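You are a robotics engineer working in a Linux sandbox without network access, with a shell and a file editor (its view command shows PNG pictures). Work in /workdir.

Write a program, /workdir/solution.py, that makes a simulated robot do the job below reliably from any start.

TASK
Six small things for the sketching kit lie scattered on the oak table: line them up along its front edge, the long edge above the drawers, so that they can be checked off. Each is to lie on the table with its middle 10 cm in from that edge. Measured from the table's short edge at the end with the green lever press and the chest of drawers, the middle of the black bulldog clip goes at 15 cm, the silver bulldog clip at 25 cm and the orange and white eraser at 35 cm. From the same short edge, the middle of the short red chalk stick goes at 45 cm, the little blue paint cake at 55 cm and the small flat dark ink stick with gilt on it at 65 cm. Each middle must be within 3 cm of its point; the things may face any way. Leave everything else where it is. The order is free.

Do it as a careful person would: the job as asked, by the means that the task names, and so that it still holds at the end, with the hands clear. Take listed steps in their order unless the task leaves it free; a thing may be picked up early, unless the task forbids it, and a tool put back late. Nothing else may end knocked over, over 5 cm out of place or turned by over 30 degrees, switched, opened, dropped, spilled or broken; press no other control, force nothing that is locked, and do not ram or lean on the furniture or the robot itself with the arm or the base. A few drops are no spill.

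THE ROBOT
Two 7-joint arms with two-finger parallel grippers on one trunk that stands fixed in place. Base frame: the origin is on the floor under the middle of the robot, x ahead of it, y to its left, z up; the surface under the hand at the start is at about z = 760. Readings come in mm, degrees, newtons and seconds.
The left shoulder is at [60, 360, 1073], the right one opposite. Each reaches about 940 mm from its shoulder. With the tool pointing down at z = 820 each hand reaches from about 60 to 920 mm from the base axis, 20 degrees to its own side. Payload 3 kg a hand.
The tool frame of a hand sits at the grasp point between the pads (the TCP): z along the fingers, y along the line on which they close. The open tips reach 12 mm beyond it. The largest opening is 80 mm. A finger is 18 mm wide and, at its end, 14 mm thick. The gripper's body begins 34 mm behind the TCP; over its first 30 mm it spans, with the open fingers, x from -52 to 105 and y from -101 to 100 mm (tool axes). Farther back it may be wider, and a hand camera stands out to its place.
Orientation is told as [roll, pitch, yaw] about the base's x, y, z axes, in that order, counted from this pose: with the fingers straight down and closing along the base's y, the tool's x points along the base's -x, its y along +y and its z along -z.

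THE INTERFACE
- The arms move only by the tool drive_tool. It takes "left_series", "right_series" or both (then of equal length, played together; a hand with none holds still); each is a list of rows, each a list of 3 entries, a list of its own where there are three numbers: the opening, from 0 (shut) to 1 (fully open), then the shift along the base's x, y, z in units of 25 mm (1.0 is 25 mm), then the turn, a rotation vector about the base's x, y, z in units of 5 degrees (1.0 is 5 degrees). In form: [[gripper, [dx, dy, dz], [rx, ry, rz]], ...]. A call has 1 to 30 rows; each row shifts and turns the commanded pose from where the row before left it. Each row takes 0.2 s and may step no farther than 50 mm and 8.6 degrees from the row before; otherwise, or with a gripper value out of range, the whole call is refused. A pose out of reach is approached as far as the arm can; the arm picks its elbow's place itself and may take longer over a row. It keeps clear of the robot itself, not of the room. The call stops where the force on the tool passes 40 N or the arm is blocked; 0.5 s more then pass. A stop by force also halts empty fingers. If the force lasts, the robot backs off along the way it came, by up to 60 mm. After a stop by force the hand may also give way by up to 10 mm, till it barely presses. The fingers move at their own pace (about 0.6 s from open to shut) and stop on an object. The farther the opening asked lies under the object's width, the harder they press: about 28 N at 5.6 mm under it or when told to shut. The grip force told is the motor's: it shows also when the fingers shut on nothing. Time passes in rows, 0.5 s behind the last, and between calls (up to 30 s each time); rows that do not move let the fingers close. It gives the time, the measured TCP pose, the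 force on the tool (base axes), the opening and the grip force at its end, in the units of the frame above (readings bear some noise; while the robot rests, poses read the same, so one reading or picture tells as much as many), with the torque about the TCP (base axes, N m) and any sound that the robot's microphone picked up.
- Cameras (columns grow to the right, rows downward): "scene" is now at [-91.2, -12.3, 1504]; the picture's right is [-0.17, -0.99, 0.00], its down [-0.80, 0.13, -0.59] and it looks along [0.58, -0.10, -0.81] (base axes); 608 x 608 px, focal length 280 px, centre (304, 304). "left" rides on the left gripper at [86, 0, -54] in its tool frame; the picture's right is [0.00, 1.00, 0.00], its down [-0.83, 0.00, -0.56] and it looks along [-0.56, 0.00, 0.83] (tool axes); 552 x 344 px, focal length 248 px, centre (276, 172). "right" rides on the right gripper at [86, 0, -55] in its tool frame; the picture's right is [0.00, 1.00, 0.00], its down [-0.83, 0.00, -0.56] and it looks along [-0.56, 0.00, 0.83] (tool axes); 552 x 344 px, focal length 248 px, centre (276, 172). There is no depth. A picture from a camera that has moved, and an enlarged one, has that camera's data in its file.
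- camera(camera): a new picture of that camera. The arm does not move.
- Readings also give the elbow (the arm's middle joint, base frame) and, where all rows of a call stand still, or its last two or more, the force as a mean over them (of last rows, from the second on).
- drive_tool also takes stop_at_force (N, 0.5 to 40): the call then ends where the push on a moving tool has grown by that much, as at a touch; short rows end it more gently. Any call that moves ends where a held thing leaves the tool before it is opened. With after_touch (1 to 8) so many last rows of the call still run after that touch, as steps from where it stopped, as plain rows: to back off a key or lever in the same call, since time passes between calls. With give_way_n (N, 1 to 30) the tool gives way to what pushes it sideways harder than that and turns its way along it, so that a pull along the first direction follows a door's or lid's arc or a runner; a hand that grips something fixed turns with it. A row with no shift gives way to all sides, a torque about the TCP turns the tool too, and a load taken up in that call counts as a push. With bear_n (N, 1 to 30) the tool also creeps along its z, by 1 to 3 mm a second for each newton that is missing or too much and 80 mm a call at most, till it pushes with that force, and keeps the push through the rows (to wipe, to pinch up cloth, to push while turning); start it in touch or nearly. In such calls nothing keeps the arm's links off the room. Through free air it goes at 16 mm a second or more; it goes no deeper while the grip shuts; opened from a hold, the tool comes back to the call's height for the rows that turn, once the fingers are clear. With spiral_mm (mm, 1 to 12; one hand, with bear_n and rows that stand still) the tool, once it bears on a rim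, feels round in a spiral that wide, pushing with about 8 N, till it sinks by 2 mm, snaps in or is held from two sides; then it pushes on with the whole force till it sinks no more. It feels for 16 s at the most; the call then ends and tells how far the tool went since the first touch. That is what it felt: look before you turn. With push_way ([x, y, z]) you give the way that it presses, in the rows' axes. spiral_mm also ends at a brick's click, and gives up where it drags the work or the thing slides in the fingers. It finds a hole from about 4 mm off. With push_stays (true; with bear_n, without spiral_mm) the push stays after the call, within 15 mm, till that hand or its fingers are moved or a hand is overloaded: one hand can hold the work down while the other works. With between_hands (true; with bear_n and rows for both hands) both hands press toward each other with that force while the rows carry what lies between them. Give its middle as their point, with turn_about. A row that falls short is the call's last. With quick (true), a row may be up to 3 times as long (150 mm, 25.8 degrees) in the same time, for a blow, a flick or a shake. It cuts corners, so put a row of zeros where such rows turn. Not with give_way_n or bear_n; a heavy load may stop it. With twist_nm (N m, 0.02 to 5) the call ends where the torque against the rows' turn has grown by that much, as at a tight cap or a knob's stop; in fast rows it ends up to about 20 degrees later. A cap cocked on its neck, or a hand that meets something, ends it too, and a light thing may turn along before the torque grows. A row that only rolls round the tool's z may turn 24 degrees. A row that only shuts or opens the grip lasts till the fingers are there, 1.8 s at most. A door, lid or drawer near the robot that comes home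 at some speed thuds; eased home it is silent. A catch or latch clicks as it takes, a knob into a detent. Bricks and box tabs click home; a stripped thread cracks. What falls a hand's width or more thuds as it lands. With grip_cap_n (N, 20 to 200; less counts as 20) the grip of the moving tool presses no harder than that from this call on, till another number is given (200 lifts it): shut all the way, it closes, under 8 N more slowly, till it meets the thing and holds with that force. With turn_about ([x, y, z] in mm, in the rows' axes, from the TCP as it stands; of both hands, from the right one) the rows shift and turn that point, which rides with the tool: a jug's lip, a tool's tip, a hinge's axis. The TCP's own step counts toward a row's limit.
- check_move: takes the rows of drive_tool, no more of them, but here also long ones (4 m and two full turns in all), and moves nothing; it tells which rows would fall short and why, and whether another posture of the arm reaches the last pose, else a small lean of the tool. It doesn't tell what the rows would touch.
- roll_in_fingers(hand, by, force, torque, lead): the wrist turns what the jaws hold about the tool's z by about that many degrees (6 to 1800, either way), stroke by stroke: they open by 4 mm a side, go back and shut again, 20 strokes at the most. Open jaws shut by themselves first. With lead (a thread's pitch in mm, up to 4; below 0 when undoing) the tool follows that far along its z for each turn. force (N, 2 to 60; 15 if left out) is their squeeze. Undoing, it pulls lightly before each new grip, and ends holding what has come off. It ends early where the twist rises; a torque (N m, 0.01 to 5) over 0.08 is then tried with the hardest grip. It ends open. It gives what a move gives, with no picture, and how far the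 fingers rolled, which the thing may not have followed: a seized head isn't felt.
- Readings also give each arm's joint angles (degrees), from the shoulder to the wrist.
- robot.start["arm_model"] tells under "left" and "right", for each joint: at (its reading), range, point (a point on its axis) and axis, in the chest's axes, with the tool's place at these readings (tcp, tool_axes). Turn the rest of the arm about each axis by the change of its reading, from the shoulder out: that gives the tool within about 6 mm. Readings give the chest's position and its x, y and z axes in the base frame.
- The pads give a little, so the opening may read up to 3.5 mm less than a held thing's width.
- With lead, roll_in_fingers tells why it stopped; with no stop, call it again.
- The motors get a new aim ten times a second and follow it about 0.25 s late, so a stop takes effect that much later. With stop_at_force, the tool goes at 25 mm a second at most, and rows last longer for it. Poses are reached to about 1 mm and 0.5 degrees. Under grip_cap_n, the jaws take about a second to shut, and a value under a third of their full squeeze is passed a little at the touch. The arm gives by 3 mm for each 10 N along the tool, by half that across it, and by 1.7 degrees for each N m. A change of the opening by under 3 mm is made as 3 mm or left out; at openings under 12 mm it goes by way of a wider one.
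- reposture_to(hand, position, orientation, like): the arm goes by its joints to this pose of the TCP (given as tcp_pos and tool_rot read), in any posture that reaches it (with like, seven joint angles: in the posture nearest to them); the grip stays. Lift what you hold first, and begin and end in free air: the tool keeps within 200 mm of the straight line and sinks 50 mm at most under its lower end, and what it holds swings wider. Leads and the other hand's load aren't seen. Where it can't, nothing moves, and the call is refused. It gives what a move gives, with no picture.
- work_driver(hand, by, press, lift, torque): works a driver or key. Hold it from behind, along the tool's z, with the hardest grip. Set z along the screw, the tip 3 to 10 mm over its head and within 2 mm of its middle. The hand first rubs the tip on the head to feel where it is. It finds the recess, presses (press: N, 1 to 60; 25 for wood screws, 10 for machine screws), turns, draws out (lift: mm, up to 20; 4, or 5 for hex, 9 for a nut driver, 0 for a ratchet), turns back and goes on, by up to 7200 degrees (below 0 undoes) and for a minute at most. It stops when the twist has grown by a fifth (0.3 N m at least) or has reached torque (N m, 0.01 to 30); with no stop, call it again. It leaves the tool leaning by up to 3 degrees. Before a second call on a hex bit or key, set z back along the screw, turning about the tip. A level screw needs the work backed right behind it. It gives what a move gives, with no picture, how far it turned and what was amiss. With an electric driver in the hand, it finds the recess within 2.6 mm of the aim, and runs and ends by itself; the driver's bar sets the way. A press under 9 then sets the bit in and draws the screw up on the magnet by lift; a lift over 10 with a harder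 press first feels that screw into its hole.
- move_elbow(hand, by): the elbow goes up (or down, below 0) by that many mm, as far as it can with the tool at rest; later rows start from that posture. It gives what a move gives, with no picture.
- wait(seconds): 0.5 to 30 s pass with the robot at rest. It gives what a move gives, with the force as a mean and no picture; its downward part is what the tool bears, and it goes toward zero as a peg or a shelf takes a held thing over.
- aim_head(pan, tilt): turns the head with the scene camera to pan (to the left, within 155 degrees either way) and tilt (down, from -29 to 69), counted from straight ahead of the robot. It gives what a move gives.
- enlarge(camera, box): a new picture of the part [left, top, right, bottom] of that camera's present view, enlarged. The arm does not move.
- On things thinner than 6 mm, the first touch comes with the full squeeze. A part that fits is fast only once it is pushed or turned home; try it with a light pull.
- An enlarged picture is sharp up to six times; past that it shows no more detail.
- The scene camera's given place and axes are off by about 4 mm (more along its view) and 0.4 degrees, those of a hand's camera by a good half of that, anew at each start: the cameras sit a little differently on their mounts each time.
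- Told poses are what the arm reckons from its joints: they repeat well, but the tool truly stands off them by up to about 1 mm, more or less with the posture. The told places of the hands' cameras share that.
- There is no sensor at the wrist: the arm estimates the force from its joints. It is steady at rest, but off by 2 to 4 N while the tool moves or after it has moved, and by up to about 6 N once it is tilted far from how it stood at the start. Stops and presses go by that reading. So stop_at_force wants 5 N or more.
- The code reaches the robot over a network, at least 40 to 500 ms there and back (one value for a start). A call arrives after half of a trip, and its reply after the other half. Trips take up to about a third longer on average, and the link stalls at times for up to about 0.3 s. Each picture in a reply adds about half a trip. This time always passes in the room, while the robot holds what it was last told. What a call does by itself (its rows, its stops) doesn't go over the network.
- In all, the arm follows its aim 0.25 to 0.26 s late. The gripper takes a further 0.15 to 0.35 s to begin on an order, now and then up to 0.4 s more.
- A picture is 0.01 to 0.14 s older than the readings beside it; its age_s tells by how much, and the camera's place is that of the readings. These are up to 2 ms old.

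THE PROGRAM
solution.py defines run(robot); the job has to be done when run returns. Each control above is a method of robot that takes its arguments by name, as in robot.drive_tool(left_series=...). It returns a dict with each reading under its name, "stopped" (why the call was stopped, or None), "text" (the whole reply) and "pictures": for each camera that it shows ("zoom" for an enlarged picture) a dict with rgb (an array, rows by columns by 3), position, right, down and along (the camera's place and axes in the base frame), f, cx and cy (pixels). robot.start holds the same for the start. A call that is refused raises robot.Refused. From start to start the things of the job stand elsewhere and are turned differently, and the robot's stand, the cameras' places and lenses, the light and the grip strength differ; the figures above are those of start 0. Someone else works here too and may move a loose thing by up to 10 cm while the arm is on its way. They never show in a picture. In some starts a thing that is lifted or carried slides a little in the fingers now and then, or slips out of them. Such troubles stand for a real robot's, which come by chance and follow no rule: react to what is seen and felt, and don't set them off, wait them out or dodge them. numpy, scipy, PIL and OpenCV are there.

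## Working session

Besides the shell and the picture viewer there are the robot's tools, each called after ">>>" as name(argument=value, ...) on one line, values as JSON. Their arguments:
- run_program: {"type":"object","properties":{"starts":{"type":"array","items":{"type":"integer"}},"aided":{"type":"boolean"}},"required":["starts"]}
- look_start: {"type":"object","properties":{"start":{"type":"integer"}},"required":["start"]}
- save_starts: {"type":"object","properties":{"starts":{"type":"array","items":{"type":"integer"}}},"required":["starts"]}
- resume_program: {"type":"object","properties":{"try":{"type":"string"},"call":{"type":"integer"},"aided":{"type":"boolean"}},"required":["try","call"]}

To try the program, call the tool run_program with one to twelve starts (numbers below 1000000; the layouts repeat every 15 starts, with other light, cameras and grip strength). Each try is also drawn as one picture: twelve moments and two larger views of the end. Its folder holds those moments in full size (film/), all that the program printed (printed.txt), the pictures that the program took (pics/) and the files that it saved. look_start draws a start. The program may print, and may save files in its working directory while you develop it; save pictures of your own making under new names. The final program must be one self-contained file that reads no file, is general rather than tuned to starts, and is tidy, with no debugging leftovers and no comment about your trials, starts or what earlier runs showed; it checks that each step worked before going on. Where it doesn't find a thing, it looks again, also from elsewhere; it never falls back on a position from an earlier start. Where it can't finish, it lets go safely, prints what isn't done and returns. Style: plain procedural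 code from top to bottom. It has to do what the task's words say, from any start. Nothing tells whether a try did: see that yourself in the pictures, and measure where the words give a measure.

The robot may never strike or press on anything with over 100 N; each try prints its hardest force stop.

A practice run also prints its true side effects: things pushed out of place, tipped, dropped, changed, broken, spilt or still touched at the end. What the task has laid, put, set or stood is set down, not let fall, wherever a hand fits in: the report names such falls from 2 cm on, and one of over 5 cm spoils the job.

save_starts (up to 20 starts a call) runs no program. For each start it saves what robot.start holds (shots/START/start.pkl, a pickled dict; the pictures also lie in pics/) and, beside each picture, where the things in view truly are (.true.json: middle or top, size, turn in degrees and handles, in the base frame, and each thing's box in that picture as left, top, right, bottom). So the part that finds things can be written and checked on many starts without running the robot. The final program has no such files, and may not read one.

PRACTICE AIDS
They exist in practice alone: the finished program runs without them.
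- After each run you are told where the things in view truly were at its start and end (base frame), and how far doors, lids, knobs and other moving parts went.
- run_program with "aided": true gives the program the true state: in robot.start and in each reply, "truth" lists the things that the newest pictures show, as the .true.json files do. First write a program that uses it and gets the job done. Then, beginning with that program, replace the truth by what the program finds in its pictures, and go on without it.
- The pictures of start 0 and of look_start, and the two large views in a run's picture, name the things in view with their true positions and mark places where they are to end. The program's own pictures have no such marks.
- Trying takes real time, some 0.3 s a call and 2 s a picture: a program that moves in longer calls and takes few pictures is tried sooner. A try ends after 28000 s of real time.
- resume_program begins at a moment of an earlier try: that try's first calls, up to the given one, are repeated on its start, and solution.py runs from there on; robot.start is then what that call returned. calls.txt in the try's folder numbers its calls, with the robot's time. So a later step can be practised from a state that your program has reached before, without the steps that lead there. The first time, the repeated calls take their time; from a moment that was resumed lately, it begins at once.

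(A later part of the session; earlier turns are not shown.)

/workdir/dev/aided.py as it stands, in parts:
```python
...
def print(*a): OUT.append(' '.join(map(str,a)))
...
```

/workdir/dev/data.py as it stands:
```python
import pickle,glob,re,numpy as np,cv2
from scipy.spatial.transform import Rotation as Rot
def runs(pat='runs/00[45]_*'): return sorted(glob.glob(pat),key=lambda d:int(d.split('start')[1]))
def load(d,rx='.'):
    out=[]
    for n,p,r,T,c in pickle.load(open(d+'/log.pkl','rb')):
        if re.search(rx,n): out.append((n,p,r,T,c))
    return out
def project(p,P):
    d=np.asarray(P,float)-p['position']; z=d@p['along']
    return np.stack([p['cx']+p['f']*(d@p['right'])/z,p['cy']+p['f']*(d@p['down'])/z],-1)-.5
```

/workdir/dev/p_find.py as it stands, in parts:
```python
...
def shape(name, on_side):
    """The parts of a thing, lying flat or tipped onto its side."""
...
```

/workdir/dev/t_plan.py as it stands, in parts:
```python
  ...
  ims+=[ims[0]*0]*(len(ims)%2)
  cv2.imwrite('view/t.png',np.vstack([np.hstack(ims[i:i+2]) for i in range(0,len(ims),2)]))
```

```bash
cd /workdir && for d in runs/005_start*; do echo -n "${d#*start}: "; grep "shut" $d/out.txt | sed 's/.*\] \([0-9.]*\) \([0-9.]*\) \[.*/\1\/\2/' | tr '\n' ' '; echo; done; grep -n "pic\|sightings.*black" runs/007_start15/out.txt | awk -F: '($1>75&&$1<87)||($1>190&&$1<228)' | cut -c1-200; sed -n 1,400p runs/007_start15/calls.txt | grep -n -i "grip_cap" | head; cat > dev/pshow.py <<'E'
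import sys,pickle,cv2,numpy as np
# pshow.py run cols scale i j k...
L=pickle.load(open(sys.argv[1]+'/pics.pkl','rb')); cols=int(sys.argv[2]); sc=float(sys.argv[3])
ims=[(i,L[int(i)][1]['rgb']) for i in sys.argv[4:]]
ims=[(n,cv2.resize(np.ascontiguousarray(i[::-1,::-1] if i.shape[0]<400 else i),None,fx=sc,fy=sc,interpolation=cv2.INTER_AREA)) for n,i in ims]
h=max(i.shape[0] for n,i in ims); w=max(i.shape[1] for n,i in ims); R=(len(ims)+cols-1)//cols
M=np.zeros((R*h,cols*w,3),np.uint8)
for k,(n,i) in enumerate(ims):
    y,x=k//cols*h,k%cols*w; M[y:y+i.shape[0],x:x+i.shape[1]]=i; cv2.putText(M,n,(x+3,y+14),0,.5,(255,255,0),1)
cv2.imwrite('view/t.png',M[...,::-1])
E
python3 dev/pshow.py runs/007_start15 3 1 14 15 20 24 25 33
```

```text
0: 31.3/25.1 31.3/25.3 61.3/25.1 6.5/25.4 14.7/24.8 9.9/22.3 
1: 31.4/21.8 31.4/22.4 61.3/22.0 6.4/39.3 14.6/22.1 9.8/26.8 
10: 31.2/23.5 31.2/23.0 21.4/22.4 6.6/24.6 14.8/25.0 9.8/23.1 
11: 31.3/21.8 31.3/22.1 21.2/20.9 6.5/25.0 14.8/22.2 9.5/23.6 
12: 31.4/22.5 31.4/23.1 21.3/22.0 6.7/25.1 14.8/21.4 9.5/26.4 
3: 31.3/22.2 31.5/22.0 21.3/24.6 6.5/27.1 14.8/24.7 0.0/10.0 9.8/24.3 
4: 31.4/23.4 31.4/23.1 21.4/23.1 6.3/26.4 14.9/20.1 9.6/22.3 
5: 31.4/20.0 31.4/21.1 21.3/20.8 6.7/26.9 14.8/22.3 9.9/22.4 
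6: 31.6/20.4 31.6/19.8 21.4/20.1 7.0/20.4 14.8/20.3 9.4/20.1 
7: 31.4/23.5 31.4/22.6 21.4/21.4 6.3/36.6 14.9/23.2 9.6/24.9 
8: 31.2/24.6 31.2/24.5 21.3/24.9 6.5/37.0 14.8/24.1 9.9/24.3 
9: 31.2/23.3 31.4/22.9 21.4/23.3 6.7/23.4 14.9/23.3 9.6/23.3 
82:  pic 15 right
83:  sightings  black bulldog clip 760.30 [498.3, -251.4] 110  -> [{score=0.81 at=[539.8, -209.4] yaw=28.50} {score=0.81 at=[539.8, -209.4] yaw=28.50}]
194:  pic 33 right
195:  sightings  black bulldog clip 760.30 [536.3, -211.4] 110  -> [{score=0.81 at=[539.3, -210.4] yaw=28.50} {score=0.81 at=[538.8, -210.9] yaw=28.50}]
199:  pic 34 right
201:  pic 35 right
204:  pick_up  right black bulldog clip {hold=-8 spin=0 lean=0 width=32.00 opening=44.00 room=30.00 cost=0.09} 
208:      pic 36 right
209:      sightings  black bulldog clip 760.30 [539.3, -210.4] 12  -> [{score=0.84 at=[539.3, -209.9] yaw=30.00} {score=0.84 at=[539.8, -209.9] yaw=30.00}]
215:  /pick_up -> True
223:  pic 37 right
224:  sightings  black bulldog clip 760.30 [499.0, -250.5] 110  -> [{score=0.79 at=[499.0, -250.5] yaw=0.00}]
```

View /workdir/view/t.png

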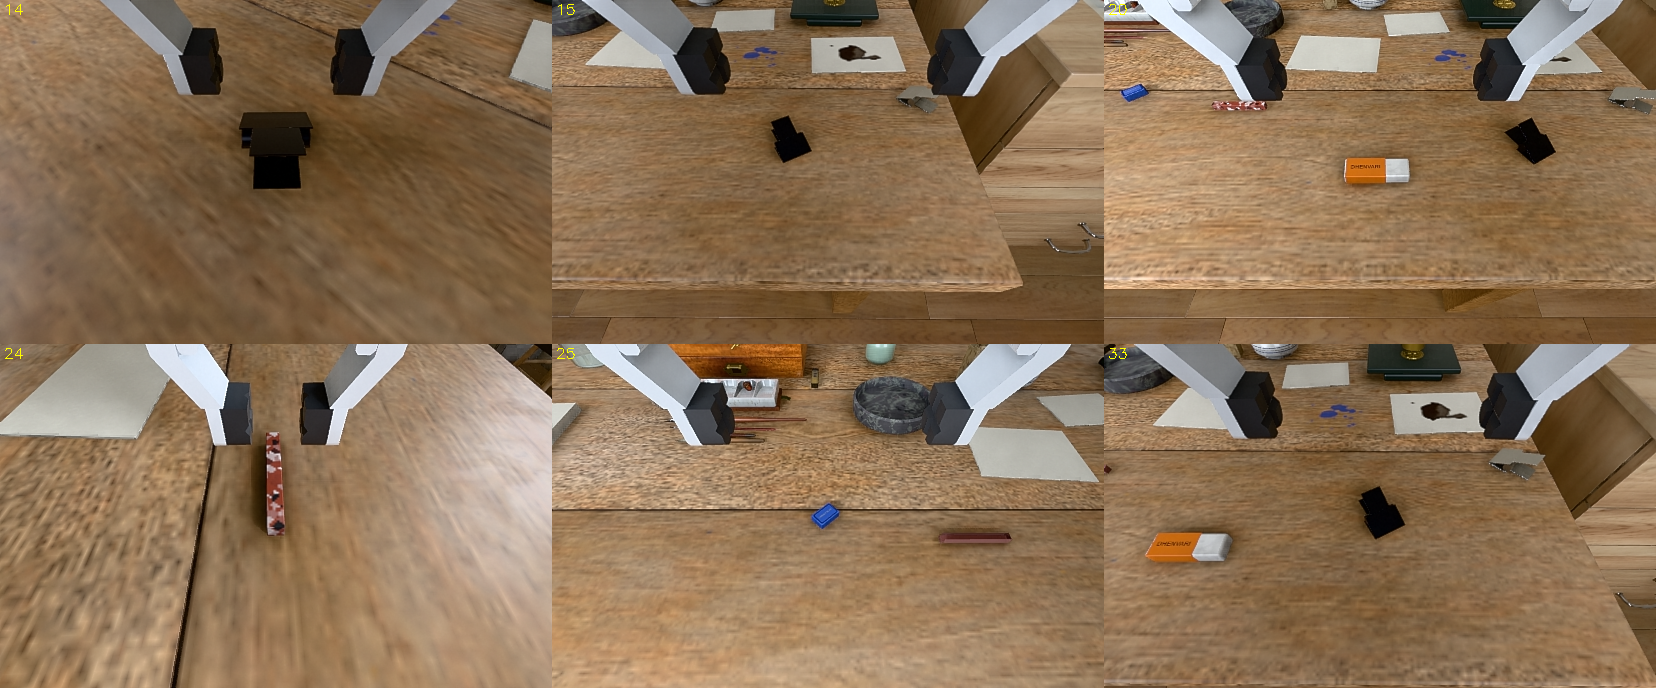

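```bash
cd /workdir && awk '$0 ~ /7[0-9]\.[0-9]|8[0-3]\.[0-9]/' runs/007_start15/calls.txt | head -12 | cut -c1-200; cat > solution.py <<'E'
import numpy as np
def run(robot):
    r=robot.start; print(r['text'][:400])
    r=robot.wait(seconds=1); print(r['right_opening'])
    r=robot.camera(camera='right')
    print([(x['name'],x['centre'],x.get('yaw'),x.get('tilt')) for x in r['truth'] if 'clip' in x['name']])
E
```

```text
38 72.2 s drive_tool
39 73.8 s drive_tool
40 75.3 s drive_tool
41 76.4 s drive_tool
42 78.6 s drive_tool
43 82.5 s drive_tool
44 83.8 s drive_tool
93 171.2 s drive_tool
94 171.4 s camera
95 172.9 s drive_tool
96 176.0 s drive_tool
97 177.7 s drive_tool
```

```bash
cd /workdir && cat dev/full.py
```

```text
"""Lines up six small things along the front edge of the oak table.

The table's corner is found with a hand camera and its height by touch. Each thing is then
found by its colours and outline, taken where the fingers have most room, carried low,
set down on its point and checked from above.

Lengths are in mm and angles in degrees. Places are in the robot's base frame, or are given as
(inward, along): in from the table's front edge and along it from the short edge on the right.
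"""
import itertools

import cv2
import numpy as np
from scipy import ndimage
from scipy.spatial.transform import Rotation


def block(x0, x1, width, top0, top1=None):
    """Corners of a block that lies on the table; its top slopes from top0 at x0 to top1 at x1."""
    ends = ((x0, top0), (x1, top1 or top0))
    return np.array([(x, y, z) for x, top in ends for y in (-width / 2, width / 2) for z in (0, top)], float)


CLIP = [block(-22, 0, 32, 2, 12), block(0, 22, 20, 12, 22)]

# along: its point's distance from the short edge. parts: convex pieces of its shape, long side along x.
# looks: the colours of each part. mark: the colours that give it away. sure: the match that leaves no doubt.
# holds: where along x the fingers may take it, best first. flat: it may be taken by its ends, and slid.
THINGS = {
    "black bulldog clip": dict(along=150, parts=CLIP, looks=[["black", "blued"]] * 2, mark=["black", "blued"],
                               sure=0.6, holds=[-8, -5], flat=False),
    "silver bulldog clip": dict(along=250, parts=CLIP, looks=[["steel", "dull steel"]] * 2, mark=["steel"],
                                sure=0.66, holds=[-8, -5], flat=False),
    "eraser": dict(along=350, parts=[block(-31, 8, 22, 12), block(8, 31, 21, 12)], looks=[["orange"], ["white"]],
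                   mark=["orange"], sure=0.5, holds=[0, -8, 8, -16, 16], flat=True),
    "red chalk": dict(along=450, parts=[block(-31, 31, 7.5, 7)], looks=[["red", "pink", "dark red"]], mark=["pink"],
                      sure=0.58, holds=[0, -8, 8, -16, 16], flat=True),
    "blue paint cake": dict(along=550, parts=[block(-12, 12, 16, 8)], looks=[["blue"]], mark=["blue"],
                            sure=0.57, holds=[0, -4, 4], flat=True),
    "ink stick": dict(along=650, parts=[block(-24, 24, 11, 7)], looks=[["gilt", "dull gilt", "soot"]], mark=["gilt"],
                      sure=0.47, holds=[0, -6, 6, -12, 12, -18, 18], flat=True),
}

# Log RGB to brightness, redness and yellowness, sheared so that shade on the oak changes only the brightness.
TONE = np.array([[0.333, 1.04, 0.133], [0.333, -0.96, 1.133], [0.333, 0.04, -0.867]], np.float32)

# Mean and spread of each colour's tone, counted from that of the oak in the same picture.
COLOURS = {
    "oak": ((-0.1, 0.0, 0.0), (0.4, 0.038, 0.07)),
    "paper": ((0.58, -0.16, -0.08), (0.12, 0.04, 0.06)),
    "black": ((-1.8, -0.32, -1.0), (0.4, 0.17, 0.38)),
    "blued": ((-0.8, -0.37, -0.9), (0.35, 0.08, 0.2)),
    "steel": ((0.2, -0.19, -0.19), (0.33, 0.045, 0.09)),
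    "dull steel": ((-0.45, -0.23, -0.36), (0.33, 0.05, 0.1)),
    "orange": ((-0.25, 0.33, 0.8), (0.33, 0.08, 0.3)),
    "white": ((0.45, -0.17, -0.12), (0.3, 0.05, 0.1)),
    "red": ((-0.42, 0.42, -0.18), (0.25, 0.12, 0.1)),
    "pink": ((0.12, 0.09, -0.21), (0.25, 0.09, 0.06)),
    "dark red": ((-0.55, 0.22, -0.4), (0.45, 0.14, 0.15)),
    "blue": ((-0.37, -0.83, -1.13), (0.33, 0.28, 0.24)),
    "gilt": ((-0.1, -0.06, 0.19), (0.2, 0.03, 0.08)),
    "dull gilt": ((-0.38, -0.125, -0.12), (0.22, 0.035, 0.2)),
    "soot": ((-1.1, -0.19, -0.45), (0.42, 0.09, 0.45)),
}

SIDE = {"left": 1, "right": -1}
ROUGH_TABLE_Z = 760.0
INWARD = 100        # of the row, from the front edge
CLOSE_ENOUGH = 10   # from a thing's middle to its point
OPEN = 80.0
TIP = 12.3          # from the TCP to the fingertips
LOOK_HEIGHT = 150   # of the TCP over the table, for a close look
HIGH = 340          # of the TCP over the table, clear of all that stands on it
LIFT = 28           # a thing is carried just over its neighbours
ENOUGH_ROOM = 2     # between the hand and its surroundings
MOST_TRIES = 9      # for each thing
STILL = [[0, 0, 0], [0, 0, 0]]
UP = np.array([0.0, 0.0, 1.0])


# ---------------------------------------------------------------- geometry

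def turned(points, degrees):
    """Points (x, y first) turned about the vertical."""
    c, s = np.cos(np.radians(degrees)), np.sin(np.radians(degrees))
    out = np.array(points, float)
    out[..., :2] = out[..., :2] @ np.array([[c, s], [-s, c]])
    return out


def distance(a, b):
    return float(np.linalg.norm(np.subtract(a, b)))


def attitude(lean, yaw):
    """The hand pointing down, turned by yaw; with a lean below 0 its body is behind its fingers."""
    return Rotation.from_euler("xyz", [0, lean, yaw], degrees=True)


def sheet(x0, x1, y0, y1, z, step):
    """Points spread over a level rectangle."""
    xs, ys = (np.linspace(a, b, int(abs(b - a) / step) + 2) for a, b in ((x0, x1), (y0, y1)))
    return np.array(list(itertools.product(xs, ys, [z])))


def to_base(job, inward, along):
    return job["corner"] + turned([inward, along], job["yaw"])


def to_table(job, places):
    return turned(places - job["corner"], -job["yaw"])


def goal(job, name):
    return to_base(job, INWARD, THINGS[name]["along"])


def size(name):
    """Length, width and height of a thing."""
    return np.ptp(np.vstack(THINGS[name]["parts"]), axis=0)


def footprint(job, name):
    """Points spread over the piece of table that a thing covers."""
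    thing, (length, width, _) = job["things"][name], size(name)
    return turned(sheet(-length / 2, length / 2, -width / 2, width / 2, 0, 2)[:, :2], thing["yaw"]) + thing["at"]


def plane_to_pixels(picture, z):
    """Homography from (x, y) on the level plane at height z to the picture's pixels."""
    lens = np.array([[picture["f"], 0, picture["cx"] - 0.5], [0, picture["f"], picture["cy"] - 0.5], [0, 0, 1]])
    axes = np.array([picture["right"], picture["down"], picture["along"]])
    return lens @ axes @ np.column_stack([[1, 0, 0], [0, 1, 0], z * UP - picture["position"]])


def mapped(homography, points):
    out = np.asarray(points, float) @ homography[:, :2].T + homography[:, 2]
    return out[..., :2] / out[..., 2:]


def pixels(picture, points):
    """Where points in space appear in a picture."""
    return np.array([mapped(plane_to_pixels(picture, point[2]), point[:2]) for point in points])


def silhouette(picture, points):
    """The pixels that a convex body with these corners covers."""
    hull = cv2.convexHull(np.round(pixels(picture, points)).astype(np.int32))
    return cv2.fillConvexPoly(np.zeros(picture["rgb"].shape[:2], np.uint8), hull, 1) > 0


def warped(image, homography, shape):
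    return cv2.warpPerspective(image, homography, (int(shape[1]), int(shape[0])),
                               flags=cv2.INTER_LINEAR | cv2.WARP_INVERSE_MAP)


def from_above(picture, image, z, low, cells, step):
    """An image of this picture's size redrawn as a plan of the plane z: rows along x, columns along y."""
    grid = np.array([[0, step, low[0]], [step, 0, low[1]], [0, 0, 1]])
    return warped(image, plane_to_pixels(picture, z) @ grid, (cells, cells))


# ---------------------------------------------------------------- moving the hands

def pose(job, hand):
    now = job["now"]
    return np.array(now[hand + "_tcp_pos"], float), Rotation.from_euler("xyz", now[hand + "_tool_rot"], degrees=True)


def rows_to(job, hand, place, turn, opening, step=40):
    """Rows that take a hand straight to a pose."""
    here, facing = pose(job, hand)
    shift, spin = place - here, (turn * facing.inv()).as_rotvec(degrees=True)
    count = int(np.clip(np.ceil(max(np.linalg.norm(shift) / step, np.linalg.norm(spin) / 7)), 1, 29))
    return [[opening / OPEN, (shift / count / 25).tolist(), (spin / count / 5).tolist()]] * count


def drive(job, hand, rows, **options):
    job["now"] = job["robot"].drive_tool(**{hand + "_series": rows}, **options)


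def move(job, hand, place, turn, opening=OPEN, step=40, **options):
    """Moves a hand straight to a pose, and tells whether it got there."""
    drive(job, hand, rows_to(job, hand, place, turn, opening, step) + [[opening / OPEN, *STILL]], **options)
    return distance(pose(job, hand)[0], place) < 4


def in_reach(job, hand, place, turn):
    reply = job["robot"].check_move(**{hand + "_series": rows_to(job, hand, place, turn, OPEN)})
    return "fall short" not in reply["text"]


def rise(job, hand, height, opening):
    """Takes a hand straight up, if it is lower than that over the table."""
    place, turn = pose(job, hand)
    if place[2] < job["z"] + height - 5:
        move(job, hand, np.array([*place[:2], job["z"] + height]), turn, opening, step=20)


def park(job, hand):
    """Takes a hand up, back and out to its own side."""
    place = np.array([380, 430 * SIDE[hand], job["z"] + 320])
    if distance(pose(job, hand)[0], place) > 10:
        rise(job, hand, 70, float(np.clip(job["now"][hand + "_opening"], 0, OPEN)))
        move(job, hand, place, attitude(0, 0))


def choose_hand(job, y):
    """The hand for work at this y; the other one is put out of its way."""
    hand, other = ("left", "right") if y > -30 else ("right", "left")
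    park(job, other)
    return hand


def move_over(job, hand, spot, height, lean=0):
    """Brings the open hand over a spot, or as near as it reaches with ease."""
    shoulder = np.array([60, 360 * SIDE[hand]])
    spot = shoulder + (spot - shoulder) * min(1, 760 / distance(spot, shoulder))
    move(job, hand, np.array([*spot, job["z"] + height]), attitude(lean, 0))


# ---------------------------------------------------------------- pictures

def log_grey(picture):
    return np.log(picture["rgb"].astype(np.float32).mean(2) + 12)


def prepare(job, camera, picture):
    """Corrects a picture's viewpoint, and marks its pixels that are clear of the fingers and on the table."""
    picture = dict(picture, clear=np.ones(picture["rgb"].shape[:2], bool))
    if camera in SIDE:
        picture["position"] = picture["position"] + job["aside"][camera] * picture["right"]
        place, turn = pose(job, camera)
        half = job["now"][camera + "_opening"] / 2
        pad = list(itertools.product((-11, 11), (-2, 17), (-14, 7)))
        shank = [(x, y + out, z) for x in (-13, 13) for y in (4, 17) for out, z in ((0, 5), (12, 25), (12, 40))]
        for side, corners in itertools.product((-1, 1), (pad, shank)):
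            corners = (np.array(corners) + [0, half, 0]) * [1, side, 1]
            picture["clear"] &= ~silhouette(picture, place + turn.apply(corners))
    if "corner" in job:
        grid = np.indices(picture["clear"].shape)[::-1].transpose(1, 2, 0)
        places = to_table(job, mapped(np.linalg.inv(plane_to_pixels(picture, job["z"])), grid))
        picture["seen"] = picture["clear"] & np.all((places > -10) & (places < [630, 1000]), axis=2)
    return picture


def look(job, camera):
    return prepare(job, camera, job["robot"].camera(camera=camera)["pictures"][camera])


def look_closer(job, camera, picture, spot, times):
    """An enlarged picture of a spot on the table that the camera's present picture shows."""
    whole = np.array(picture["rgb"].shape[1::-1])
    part = whole // times
    start = np.clip(mapped(plane_to_pixels(picture, job["z"]), spot) - part / 2, 0, whole - part).astype(int)
    reply = job["robot"].enlarge(camera=camera, box=[*start.tolist(), *(start + part).tolist()])
    return prepare(job, camera, reply["pictures"]["zoom"])


def centre_camera(job, hand):
    """Measures how far a hand's camera sits to one side: the two open fingers mirror each other."""
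    picture, (place, turn) = look(job, hand), pose(job, hand)
    edges = cv2.GaussianBlur(cv2.Sobel(log_grey(picture), -1, 1, 0), (0, 0), 0.8)
    half = job["now"][hand + "_opening"] / 2
    pad = pixels(picture, place + turn.apply(list(itertools.product((-9, 9), (half, half + 15), (-12, 5)))))
    (left, top), (right, bottom) = pad.min(0).astype(int) - 4, pad.max(0).astype(int) + 5
    mirrored = -edges[top - 4:bottom + 4, ::-1][:, left - 30:right + 30]
    match = cv2.matchTemplate(mirrored, edges[top:bottom, left:right].copy(), cv2.TM_CCORR_NORMED).max(0)
    if match.max() > 0.35:
        depth = (place - picture["position"]) @ picture["along"]
        job["aside"][hand] = (match.argmax() - 30) / 2 * depth / picture["f"]


# ---------------------------------------------------------------- the table

def grain(picture):
    """The fine texture of a picture, evened out in contrast."""
    grey = log_grey(picture)
    fine = cv2.GaussianBlur(grey, (0, 0), 0.7) - cv2.GaussianBlur(grey, (0, 0), 2.5)
    return fine / np.sqrt(cv2.GaussianBlur(fine * fine, (0, 0), 3) + 1e-5) * picture["clear"]


def sampled(plan, origin, yaw, rows, columns):
    """Values of a plan on a grid that starts at origin and is turned by yaw."""
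    grid = turned(np.stack(np.meshgrid(rows, columns, indexing="ij"), -1), yaw) + origin
    return ndimage.map_coordinates(plan, grid.transpose(2, 0, 1), order=1)


def table_corner(pictures, z):
    """The table's front right corner and its turn, or None if these pictures don't show it.

    Floor and chest are wooden too, but only the table top looks alike from all places
    once the pictures are redrawn on its plane.
    """
    low = pictures[0]["position"][:2] - 450
    first, *others = [from_above(p, grain(p), z, low, 900, 1) for p in pictures]
    alike = np.min([cv2.GaussianBlur(first * other, (0, 0), 4) for other in others], 0).clip(0, 0.5)
    front, side = np.zeros((2, 110, 190), np.float32)
    front[:20, 20:], front[20:40, 20:] = -1 / (20 * 170), 1 / (20 * 170)
    side[20:, :20], side[20:, 20:40] = -1 / (90 * 20), 1 / (90 * 20)
    span, fits = np.arange(-400, 400, 2.0), []
    for yaw in range(-15, 16):
        plan = sampled(alike, 450, yaw, span, span)
        contrast = [cv2.matchTemplate(plan, edge, cv2.TM_CCORR).clip(0) for edge in (front, side)]
        score = np.sqrt(contrast[0] * contrast[1])
        at = np.unravel_index(score.argmax(), score.shape)
        fits.append((score[at], yaw, *(450 + turned(span[np.array(at) + 20], yaw))))
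    score, rough_yaw, *corner = max(fits)
    if score < 0.22:
        return None

    # The steps in brightness at the two edges place the corner more exactly.
    plan = np.mean([from_above(p, log_grey(p), z, low, 900, 1) for p in pictures], 0)
    near, fits = np.arange(-12, 22.0), []
    for yaw in rough_yaw + np.arange(-2.6, 2.7, 0.2):
        front = np.abs(np.diff(sampled(plan, corner, yaw, near, np.arange(20, 400.0)), axis=0).mean(1))
        side = np.abs(np.diff(sampled(plan, corner, yaw, np.arange(20, 200.0), near), axis=1)).mean(0)
        fits.append((front.max() + side.max() / 2, yaw, near[front.argmax()] + 0.5, near[side.argmax()] + 0.5))
    _, yaw, *shift = max(fits)
    return low + corner + turned(shift, yaw), yaw


def find_table(job):
< truncated lines 325-539 >
...+ heights):
            warp = plane_to_pixels(other, height) @ slip @ np.linalg.inv(plane_to_pixels(main, height))
            moved = warped(second, warp, energy.shape)
            level += window(first * moved) / np.sqrt(energy * (window(moved * moved) + 3e-4)) / len(others)
    best = fit.max(0)
    raised = ndimage.binary_opening((best > 0.7) & (best > fit[:3].max(0) + 0.06), iterations=2)
    levels, _ = cv2.filterSpeckles((fit.argmax(0) * raised).astype(np.int16), 0, 200, 2)
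    return heights[levels].clip(0)


def map_room(job, name, main, others):
    """The level distance to the nearest obstacle around a thing, below 0 inside one.

    The map has a layer for every 2 mm of height, and cells of 1 mm with the thing at (200, 200).
    """
    thing, z = job["things"][name], job["z"]
    heights = pixel_heights(main, others, z)
    # What is too low to show its height still shows by its colour.
    colours = main["colours"]
    strange = ndimage.binary_opening(np.maximum(colours["oak"], colours["paper"]) < 1e-3, iterations=2)
    heights[strange & (heights == 0)] = 2.5
    itself = silhouette(main, turned(np.vstack(THINGS[name]["parts"]), thing["yaw"]) + [*thing["at"], z])
    heights[(ndimage.distance_transform_edt(~itself) < 8) | ~main["clear"]] = 0
    # Specks, and patches with nothing but the oak's own colour, are false matches.
    patches, _ = ndimage.label(heights)
    heights[np.bincount(patches.ravel(), (colours["oak"] < 0.02).ravel())[patches] < 40] = 0

    rows, columns = np.nonzero(heights)
    tops = heights[rows, columns]
    behind = mapped(np.linalg.inv(plane_to_pixels(main, z)), np.column_stack([columns, rows]))
    eye = main["position"]
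    places = behind + (eye[:2] - behind) * (tops / (eye[2] - z))[:, None]
    on_table = np.all(to_table(job, places) > 0, axis=1)
    places, tops = places[on_table], tops[on_table]
    for other in THINGS:
        if other != name and not job["things"][other]["lost"]:
            covered = footprint(job, other)
            places, tops = np.vstack([places, covered]), np.r_[tops, [size(other)[2]] * len(covered)]

    relief = np.zeros((400, 400), np.float32)
    cells = np.round(places - thing["at"] + 200).astype(int)
    inside = np.all((cells >= 0) & (cells < 400), axis=1)
    np.maximum.at(relief, tuple(cells[inside].T), tops[inside])
    relief = cv2.morphologyEx(relief, cv2.MORPH_CLOSE, np.ones((5, 5), np.uint8))
    layers = []
    for height in range(0, 130, 2):
        free = (relief <= max(height - 3, 0)).astype(np.uint8)
        outside, within = (cv2.distanceTransform(mask, cv2.DIST_L2, 5).clip(0, 30) for mask in (free, 1 - free))
        layers.append(outside - within)
    return np.array(layers)


def least_room(job, name, room, points):
    """The least distance from any of these points to an obstacle."""
    offsets = points - [*job["things"][name]["at"], job["z"]]
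    cells = np.round(np.column_stack([offsets[:, 2] / 2, offsets[:, :2] + 200])).astype(int)
    return float(room[tuple(np.clip(cells, 0, np.array(room.shape) - 1).T)].min())


def underside(width, opening):
    """Points on the underside of the upright hand, from its TCP, with the space that the fingers close over."""
    half = opening / 2
    finger = np.vstack([sheet(-9, 9, width / 2, half + 14.5, -TIP, 2), sheet(-11, 11, half, half + 20, 5, 4),
                        sheet(-12, 12, half, half + 27, 15, 4)])
    body = [sheet(-27, 27, -103, 103, 34, 6), sheet(28, 54, -17, 17, 47, 6), sheet(-118, -30, -25, 25, 48, 6)]
    return np.vstack([finger, finger * [1, -1, 1], *body])


def grip_pose(job, name, grip, height=1.5):
    """The hand's pose for a grip, with the lowest edge of its fingertips that high over the table."""
    thing, lean = job["things"][name], np.radians(grip["lean"])
    spot = thing["at"] + turned([grip["hold"], 0], thing["yaw"])
    heel = TIP * np.cos(lean) + 9 * abs(np.sin(lean))
    return np.array([*spot, job["z"] + height + heel]), attitude(grip["lean"], thing["yaw"] + grip["spin"])


def possible_grips(job, hand, name, room):
    """The ways to take a thing, best first: with room all round, near its middle and with an easy wrist."""
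    thing, (length, width, _) = job["things"][name], size(name)
    holds = [(hold, spin, width) for hold in THINGS[name]["holds"] for spin in (0, 180)]
    if THINGS[name]["flat"]:
        holds += [(0, spin, length) for spin in (90, 270)]
    # Deep among the other things, the hand leans back so that its body stays over the clear front.
    best_lean = -20 if to_table(job, thing["at"])[0] > 280 else 0
    grips = []
    for (hold, spin, span), lean, play in itertools.product(holds, (0, -10, -20, -25), (12, 7)):
        yaw = (thing["yaw"] + spin + 180) % 360 - 180
        twist = abs(yaw + 20 * SIDE[hand])
        if twist > 115:
            continue
        grip = dict(hold=hold, spin=spin, lean=lean, width=span, opening=span + play)
        place, turn = grip_pose(job, name, grip)
        grip["points"] = place + turn.apply(underside(span, span + play))
        grip["room"] = least_room(job, name, room, grip["points"])
        repeats = sum(lean == old["lean"] and distance(place, old["place"]) < 7 for old in thing["blocked"])
        grip["cost"] = (0.1 * abs(hold - THINGS[name]["holds"][0]) + 0.08 * abs(lean - best_lean) + 0.01 * twist
                        + 0.4 * (12 - play) + 1.5 * (span == length) + 3 * repeats)
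        grips.append(grip)
    return sorted(grips, key=lambda grip: grip["cost"] - min(grip["room"], 7))


def way_out(job, name, room, grips):
    """The short slide over bare table that gives the fingers most room, or None if none helps."""
    covered, shut_hand = footprint(job, name), underside(0, 0)
    underneath = np.column_stack([covered, np.full(len(covered), job["z"])])
    ways = []
    for heading, length in itertools.product(range(0, 360, 30), (15, 25, 40)):
        # The fingertips bear on the leading end, so that the thing trails behind them.
        hold = 0.3 * size(name)[0] * np.cos(np.radians(heading - job["things"][name]["yaw"]))
        shift = turned([length, 0, 0], heading)
        way = dict(grips[0], hold=hold, shift=shift)
        place, turn = grip_pose(job, name, way, size(name)[2])
        moving = np.vstack([underneath, place + turn.apply(shut_hand)])
        path = min(least_room(job, name, room, moving + shift * part) for part in np.linspace(0, 1, 5))
        after = max(min(least_room(job, name, room, grip["points"] + shift), 12) - grip["cost"] for grip in grips[:30])
        if path > -1 and after > ENOUGH_ROOM and to_table(job, covered + shift[:2]).min() > 15:
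            ways.append(dict(way, gain=after + min(path, 4) - length / 10))
    return max(ways, key=lambda way: way["gain"], default=None)


# ---------------------------------------------------------------- handling a thing

def hover(job, hand, name, grip):
    """Brings the fingers just over a thing, low and from the front, and checks that it still lies there."""
    thing = job["things"][name]
    place, turn = grip_pose(job, name, grip, LIFT)
    move(job, hand, np.array([*pose(job, hand)[0][:2], job["z"] + 75]), turn, grip["opening"])
    if not move(job, hand, place, turn, grip["opening"], step=5, stop_at_force=10):
        thing["blocked"].append(dict(grip, place=grip_pose(job, name, grip)[0]))
        return False
    found = sightings(look(job, hand), name, job["z"], thing["at"], 12)
    if not found or found[0]["score"] < 0.6 * thing["sure"]:
        return False
    swing = (found[0]["yaw"] - thing["yaw"] + 90) % 180 - 90
    thing.update(at=found[0]["at"], yaw=thing["yaw"] + swing)
    return abs(swing) < 12 and move(job, hand, *grip_pose(job, name, grip, LIFT - 4), grip["opening"])


def holding(job, hand, grip):
    return 3 < job["now"][hand + "_opening"] < grip["width"] + 4


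def let_go(job, hand, opening):
    drive(job, hand, [[opening / OPEN, *STILL]])
    rise(job, hand, 75, opening)


def slide(job, hand, name, way):
    """Slides a thing over the table under the shut fingertips."""
    thing, shift = job["things"][name], way["shift"]
    if hover(job, hand, name, way):
        drive(job, hand, [[0, *STILL]])
        on_top, turn = grip_pose(job, name, way, size(name)[2])
        if way["lean"]:
            on_top[:2] -= turn.apply([-9, 0, -TIP])[:2]
        move(job, hand, on_top + 5 * UP, turn, 0, step=3, stop_at_force=6)
        if not job["now"]["stopped"]:
            move(job, hand, on_top - 5 * UP, turn, 0, step=0.75, stop_at_force=5)
        if job["now"]["stopped"] and abs(pose(job, hand)[0][2] - on_top[2]) < 3:
            drive(job, hand, [[0, *STILL]] * 2 + rows_to(job, hand, pose(job, hand)[0] + shift, turn, 0, 2.5), bear_n=5)
            thing["at"] = thing["at"] + shift[:2]
            thing["slides"] += 1
    rise(job, hand, 75, 0)


def pick_up(job, hand, name, grip):
    """Takes a thing and lifts it a little. Tells whether the fingers hold it."""
    if hover(job, hand, name, grip):
        place, turn = grip_pose(job, name, grip)
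        move(job, hand, place, turn, grip["opening"], step=2, stop_at_force=6)
        if pose(job, hand)[0][2] < place[2] + 2.5:
            drive(job, hand, [[0, *STILL]], grip_cap_n=25)
            if holding(job, hand, grip):
                job["held"] = hand
                move(job, hand, place + LIFT * UP, turn, 0, step=10)
                return True
        job["things"][name]["blocked"].append(dict(grip, place=place))
    let_go(job, hand, grip["opening"])
    return False


def blockers(job, name, spot):
    """The other things that leave no room to set this one down at a spot."""
    def in_the_way(other):
        return np.all(np.abs(turned(footprint(job, other) - spot, -job["yaw"])) < [42, 56], axis=1).any()

    return [other for other in THINGS if other != name and not job["things"][other]["lost"] and in_the_way(other)]


def waiting_spot(job, name):
    """A free spot behind the row, near a thing's own point."""
    spots = [to_base(job, INWARD + 90, along) for along in range(100, 800, 25)]
    return min(spots, key=lambda spot: (len(blockers(job, name, spot)), distance(spot, goal(job, name))))


def put_down(job, hand, name, grip):
    """Carries a thing to its point, or to a waiting spot if that is taken, and sets it down."""
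    thing = job["things"][name]
    place, turn = grip_pose(job, name, grip)
    level = attitude(grip["lean"], job["yaw"])
    to_middle = (level * turn.inv()).apply([*(thing["at"] - place[:2]), 0])[:2]
    spots = [waiting_spot(job, name)]
    if not blockers(job, name, goal(job, name)):
        spots.insert(0, goal(job, name))
    for spot in spots:
        down = np.array([*(spot - to_middle), place[2]])
        if holding(job, hand, grip):
            move(job, hand, np.array([*pose(job, hand)[0][:2], down[2] + LIFT]), pose(job, hand)[1], 0, step=10)
        if holding(job, hand, grip):
            move(job, hand, down + LIFT * UP, level, 0, step=25)
        if holding(job, hand, grip):
            move(job, hand, np.array([*pose(job, hand)[0][:2], down[2]]), pose(job, hand)[1], 0, step=2, stop_at_force=6)
        if not holding(job, hand, grip) or pose(job, hand)[0][2] < down[2] + 4:
            break
    thing["at"] = pose(job, hand)[0][:2] + to_middle
    let_go(job, hand, grip["opening"])
    job["held"] = None


def in_place(job, name):
    thing = job["things"][name]
    return not thing["lost"] and distance(thing["at"], goal(job, name)) < CLOSE_ENOUGH


def work_on(job, name, last):
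    """One try to bring a thing to its point. What comes of it is noted from a fresh look."""
    thing = job["things"][name]
    thing["tries"] += 1
    if thing["lost"] and not search(job, name):
        return
    expected = thing["at"]
    hand = choose_hand(job, (expected[1] + goal(job, name)[1]) / 2)
    main, seen = look_down(job, hand, expected)
    thing["lost"] = name not in seen
    if thing["lost"] or in_place(job, name) or distance(thing["at"], expected) > 40:
        return

    middle, others = pose(job, hand)[0][:2], []
    for shift in ((0, 40), (-40, 0)):
        move_over(job, hand, middle + shift, LOOK_HEIGHT)
        others.append(look(job, hand))
    room = map_room(job, name, main, others)
    grips = possible_grips(job, hand, name, room)
    grips = list(itertools.dropwhile(lambda grip: not in_reach(job, hand, *grip_pose(job, name, grip)), grips))
    if not grips:
        return

    cramped = grips[0]["room"] < ENOUGH_ROOM
    if cramped and thing["tries"] == 1 and not last:
        return
    way = None
    if (cramped or len(thing["blocked"]) > 1) and THINGS[name]["flat"] and thing["slides"] < 2:
        way = way_out(job, name, room, grips)
    if way:
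        slide(job, hand, name, way)
    elif pick_up(job, hand, name, grips[0]):
        put_down(job, hand, name, grips[0])
        thing["lost"] = name not in look_down(job, hand, thing["at"])[1]


def urgency(job, name, waiting):
    """Sort key: first what is tried least and has a free point, then what is in the way of others."""
    thing = job["things"][name]
    in_the_way = any(name in blockers(job, other, goal(job, other)) for other in waiting)
    return thing["tries"] + 2 * bool(blockers(job, name, goal(job, name))), not thing["lost"], not in_the_way


def line_up(job):
    """Works until a last look at the row finds nothing left that can be done."""
    def still_to_do():
        return [name for name in THINGS if not in_place(job, name) and job["things"][name]["tries"] < MOST_TRIES]

    check_row(job)
    while still_to_do():
        waiting = still_to_do()
        work_on(job, min(waiting, key=lambda name: urgency(job, name, waiting)), len(waiting) == 1)
        if not still_to_do():
            check_row(job)


def finish(job):
    """Sets down what a hand may still hold, and takes both hands away."""
    hand = job["held"]
    if hand:
        place, turn = pose(job, hand)
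        move(job, hand, np.array([*place[:2], job["z"] + TIP + 2]), turn, 0, step=2, stop_at_force=6)
        let_go(job, hand, min(job["now"][hand + "_opening"] + 12, OPEN))
    for hand in SIDE:
        park(job, hand)


def run(robot):
    things = {name: dict(at=None, yaw=0.0, lost=True, sure=THINGS[name]["sure"], tries=0, slides=0, blocked=[])
              for name in THINGS}
    job = dict(robot=robot, now=robot.start, z=ROUGH_TABLE_Z, aside=dict.fromkeys(SIDE, 0.0), held=None, things=things)
    try:
        for hand in SIDE:
            park(job, hand)
            centre_camera(job, hand)
        if find_table(job):
            survey(job)
            feel_table(job)
            line_up(job)
        else:
            print("The table's corner was not found.")
    except robot.Refused as refusal:
        print("The robot refused a call:", refusal)
    finish(job)
    undone = [name for name in THINGS if not in_place(job, name)]
    print("Not lined up: " + ", ".join(undone) + "." if undone else "All six things are lined up.")
```

```bash
cd /workdir && cat dev/trace.py; cat solution.py; ls dev runs; cat dev/t_plan.py; cat dev/pshow.py
```

```text
# ======== tracing (development only)
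import pickle as _pickle, builtins as _b, time as _time
_OUT=[]; _PICS=[]; _D=[0]
def _fmt(x):
    if isinstance(x,dict):
        if 'robot' in x or 'rgb' in x: return ''
        return '{'+' '.join(f'{k}={_fmt(v)}' for k,v in x.items() if k!='points')+'}'
    if isinstance(x,np.ndarray): return str(x.round(1).tolist()) if x.size<5 else ''
    if isinstance(x,Rotation): return str(x.as_euler('xyz',degrees=True).round().tolist())
    if isinstance(x,(list,tuple)): return '['+' '.join(_fmt(v) for v in x[:3])+']'
    if isinstance(x,(float,np.floating)): return '%.2f'%x
    return str(x)
def _wrap(n,enter=False):
    f=globals()[n]
    def g(*a,**k):
        line='  '*_D[0]+n+' '+' '.join(_fmt(x) for x in a)+' '+(_fmt(k) if k else '')
        if enter: _OUT.append(line)
        _D[0]+=1
        try: r=f(*a,**k)
        finally: _D[0]-=1
        if n in('move','let_go') or n=='drive':
            now=a[0]['now']; h=a[1]
            if n=='drive' and _D[0] and not k.get('bear_n') and not k.get('grip_cap_n'): return r
            _OUT.append((line if n!='drive' else '  '*_D[0]+'drive '+_fmt(k))+f" -> {r} at {now[h+'_tcp_pos']} F {now[h+'_wrist_force']} op {now[h+'_opening']} t {now['t']} {(now['stopped'] or '')[:90]}")
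        elif n=='prepare':
            _PICS.append((a[1],{k:v for k,v in r.items()},{k:v for k,v in a[0]['now'].items() if k not in('pictures','truth','text')},{k:_pickle.loads(_pickle.dumps(v)) for k,v in a[0].items() if k not in('robot','now')})); _OUT.append('  '*_D[0]+f'pic {len(_PICS)-1} {a[1]}')
        else: _OUT.append((line if not enter else '  '*_D[0]+'/'+n)+' -> '+_fmt(r))
        return r
    globals()[n]=g
for _n in 'move drive prepare table_corner sightings possible_grips way_out in_reach'.split(): _wrap(_n)
for _n in 'work_on search check_row hover slide pick_up put_down feel_table'.split(): _wrap(_n,True)
_run=run; _finish=finish
def finish(job):
    _finish(job)
    _b.print('z %.1f'%job['z'],'corner',_fmt(job.get('corner')),_fmt(job.get('yaw')),_fmt(job['aside']),'tries',[t['tries'] for t in job['things'].values()],'slides',[t['slides'] for t in job['things'].values()],'blocked',[len(t['blocked']) for t in job['things'].values()])
def run(robot):
    try: _run(robot)
    finally:
        open('out.txt','w').write('\n'.join(_OUT)+'\n'); _pickle.dump(_PICS,open('pics.pkl','wb'))
import numpy as np
def run(robot):
    r=robot.start; print(r['text'][:400])
    r=robot.wait(seconds=1); print(r['right_opening'])
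    r=robot.camera(camera='right')
    print([(x['name'],x['centre'],x.get('yaw'),x.get('tilt')) for x in r['truth'] if 'clip' in x['name']])
dev:
aided.py
base.py
case.py
crops.py
data.py
full.py
gmm.py
mont.py
p_find.py
p_relief.py
p_table.py
pshow.py
scat.py
show.py
stats.py
summ.py
t_find.py
t_pad.py
t_plan.py
t_rel.py
t_tab.py
t_tab0.py
tile.py
trace.py
tri.py

runs:
002_start2
003_start2
004_start2
005_start0
005_start1
005_start10
005_start11
005_start12
005_start3
005_start4
005_start5
005_start6
005_start7
005_start8
005_start9
006_start0
007_start15
007_start17
import sys,time; sys.path.insert(0,'dev')
from data import runs,load,re,np,cv2
import full as F
NAME=dict(zip(['black','silver','eraser','chalk','cake','ink'],F.THINGS))
def mkjob(c,T):
    return dict(z=760.,corner=c-[6,0],yaw=0.,aside=dict(left=0.,right=0.),things={NAME[k]:dict(at=T[k][0][:2].copy(),yaw=T[k][1],lost=False,sure=F.THINGS[NAME[k]]['sure'],blocked=[],slides=0,tries=0) for k in NAME})
def draw(job,name,room,grip,shift):
    H=(room<0).sum(0)*2.-3; im=cv2.applyColorMap((np.sqrt(np.clip(H,0,100))*25).astype(np.uint8),cv2.COLORMAP_TURBO)*(room[0]<0)[...,None]
    im=cv2.resize(im,None,fx=2,fy=2,interpolation=cv2.INTER_NEAREST); at=job['things'][name]['at']
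    f=lambda q:tuple(((q[:2]-at+200.5)*2)[::-1].astype(int).tolist())
    for q in F.footprint(job,name): cv2.circle(im,f(q),1,(0,255,255),-1)
    for q in grip['points']: cv2.circle(im,f(q),1 if q[2]<772 else 0,(255,255,255),-1)
    if shift is not None: cv2.arrowedLine(im,f(at),f(at+shift[:2]),(0,0,255),2)
    return im[228:572,170:630][::-1,::-1]
if __name__=='__main__':
  ims=[]
  for d in runs():
    s=d.split('start')[1]
    ks=[k for k in NAME if f'{s}:{k}' in sys.argv[1:] or k in sys.argv[1:] or 'all' in sys.argv[1:]]
    if not ks: continue
    LL=load(d)
    for k in ks:
        L=[e for e in LL if re.search(r'^\d_'+k+r'_st\d',e[0])]; L=[e for e in L if e[0][0]==L[0][0][0]]; L=[L[-1],L[0],L[-2]]
        job=mkjob(L[0][4],L[0][3]); V=[]; name=NAME[k]
        for n,p,r,T,c in L:
            h=min(('left','right'),key=lambda h:np.linalg.norm(p['position']-r[h+'_tcp_pos'])); job['now']=r; V.append(F.prepare(job,h,p))
        t=time.time(); ok=[F.spot_thing(job,V[0],n,job['things'][n]['at'],110) for n in F.THINGS if F.distance(job['things'][n]['at'],job['things'][name]['at'])<190]
        room=F.map_room(job,name,V[0],V[1:]); G=F.possible_grips(job,h,name,room); g=G[0]
        sh=F.way_out(job,name,room,G) if g['room']<F.ENOUGH_ROOM else None; sh=sh and sh['shift']
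        print(s,k,''.join('+-'[not x] for x in ok),{a:round(float(b),1) for a,b in g.items() if a!='points'},'yaw',round((job['things'][name]['yaw']+g['spin']+180)%360-180),sh if sh is None else sh.round(),round(time.time()-t,1),flush=True)
        if 'why' in sys.argv:
            for q in G[:12]:
                r=[F.least_room(job,name,room,p[None]) for p in q['points']]; p=q['points'][np.argmin(r)]; print('   ',q['hold'],q['lean'],q['opening'],round(q['room'],1),(p-[*job['corner'],760]).round())
        ims.append(np.hstack([V[0]['rgb'][::-1,::-1,::-1],draw(job,name,room,g,sh)]))
  ims+=[ims[0]*0]*(len(ims)%2)
  cv2.imwrite('view/t.png',np.vstack([np.hstack(ims[i:i+2]) for i in range(0,len(ims),2)]))
import sys,pickle,cv2,numpy as np
# pshow.py run cols scale i j k...
L=pickle.load(open(sys.argv[1]+'/pics.pkl','rb')); cols=int(sys.argv[2]); sc=float(sys.argv[3])
ims=[(i,L[int(i)][1]['rgb']) for i in sys.argv[4:]]
ims=[(n,cv2.resize(np.ascontiguousarray(i[::-1,::-1] if i.shape[0]<400 else i),None,fx=sc,fy=sc,interpolation=cv2.INTER_AREA)) for n,i in ims]
h=max(i.shape[0] for n,i in ims); w=max(i.shape[1] for n,i in ims); R=(len(ims)+cols-1)//cols
M=np.zeros((R*h,cols*w,3),np.uint8)
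for k,(n,i) in enumerate(ims):
    y,x=k//cols*h,k%cols*w; M[y:y+i.shape[0],x:x+i.shape[1]]=i; cv2.putText(M,n,(x+3,y+14),0,.5,(255,255,0),1)
cv2.imwrite('view/t.png',M[...,::-1])
```

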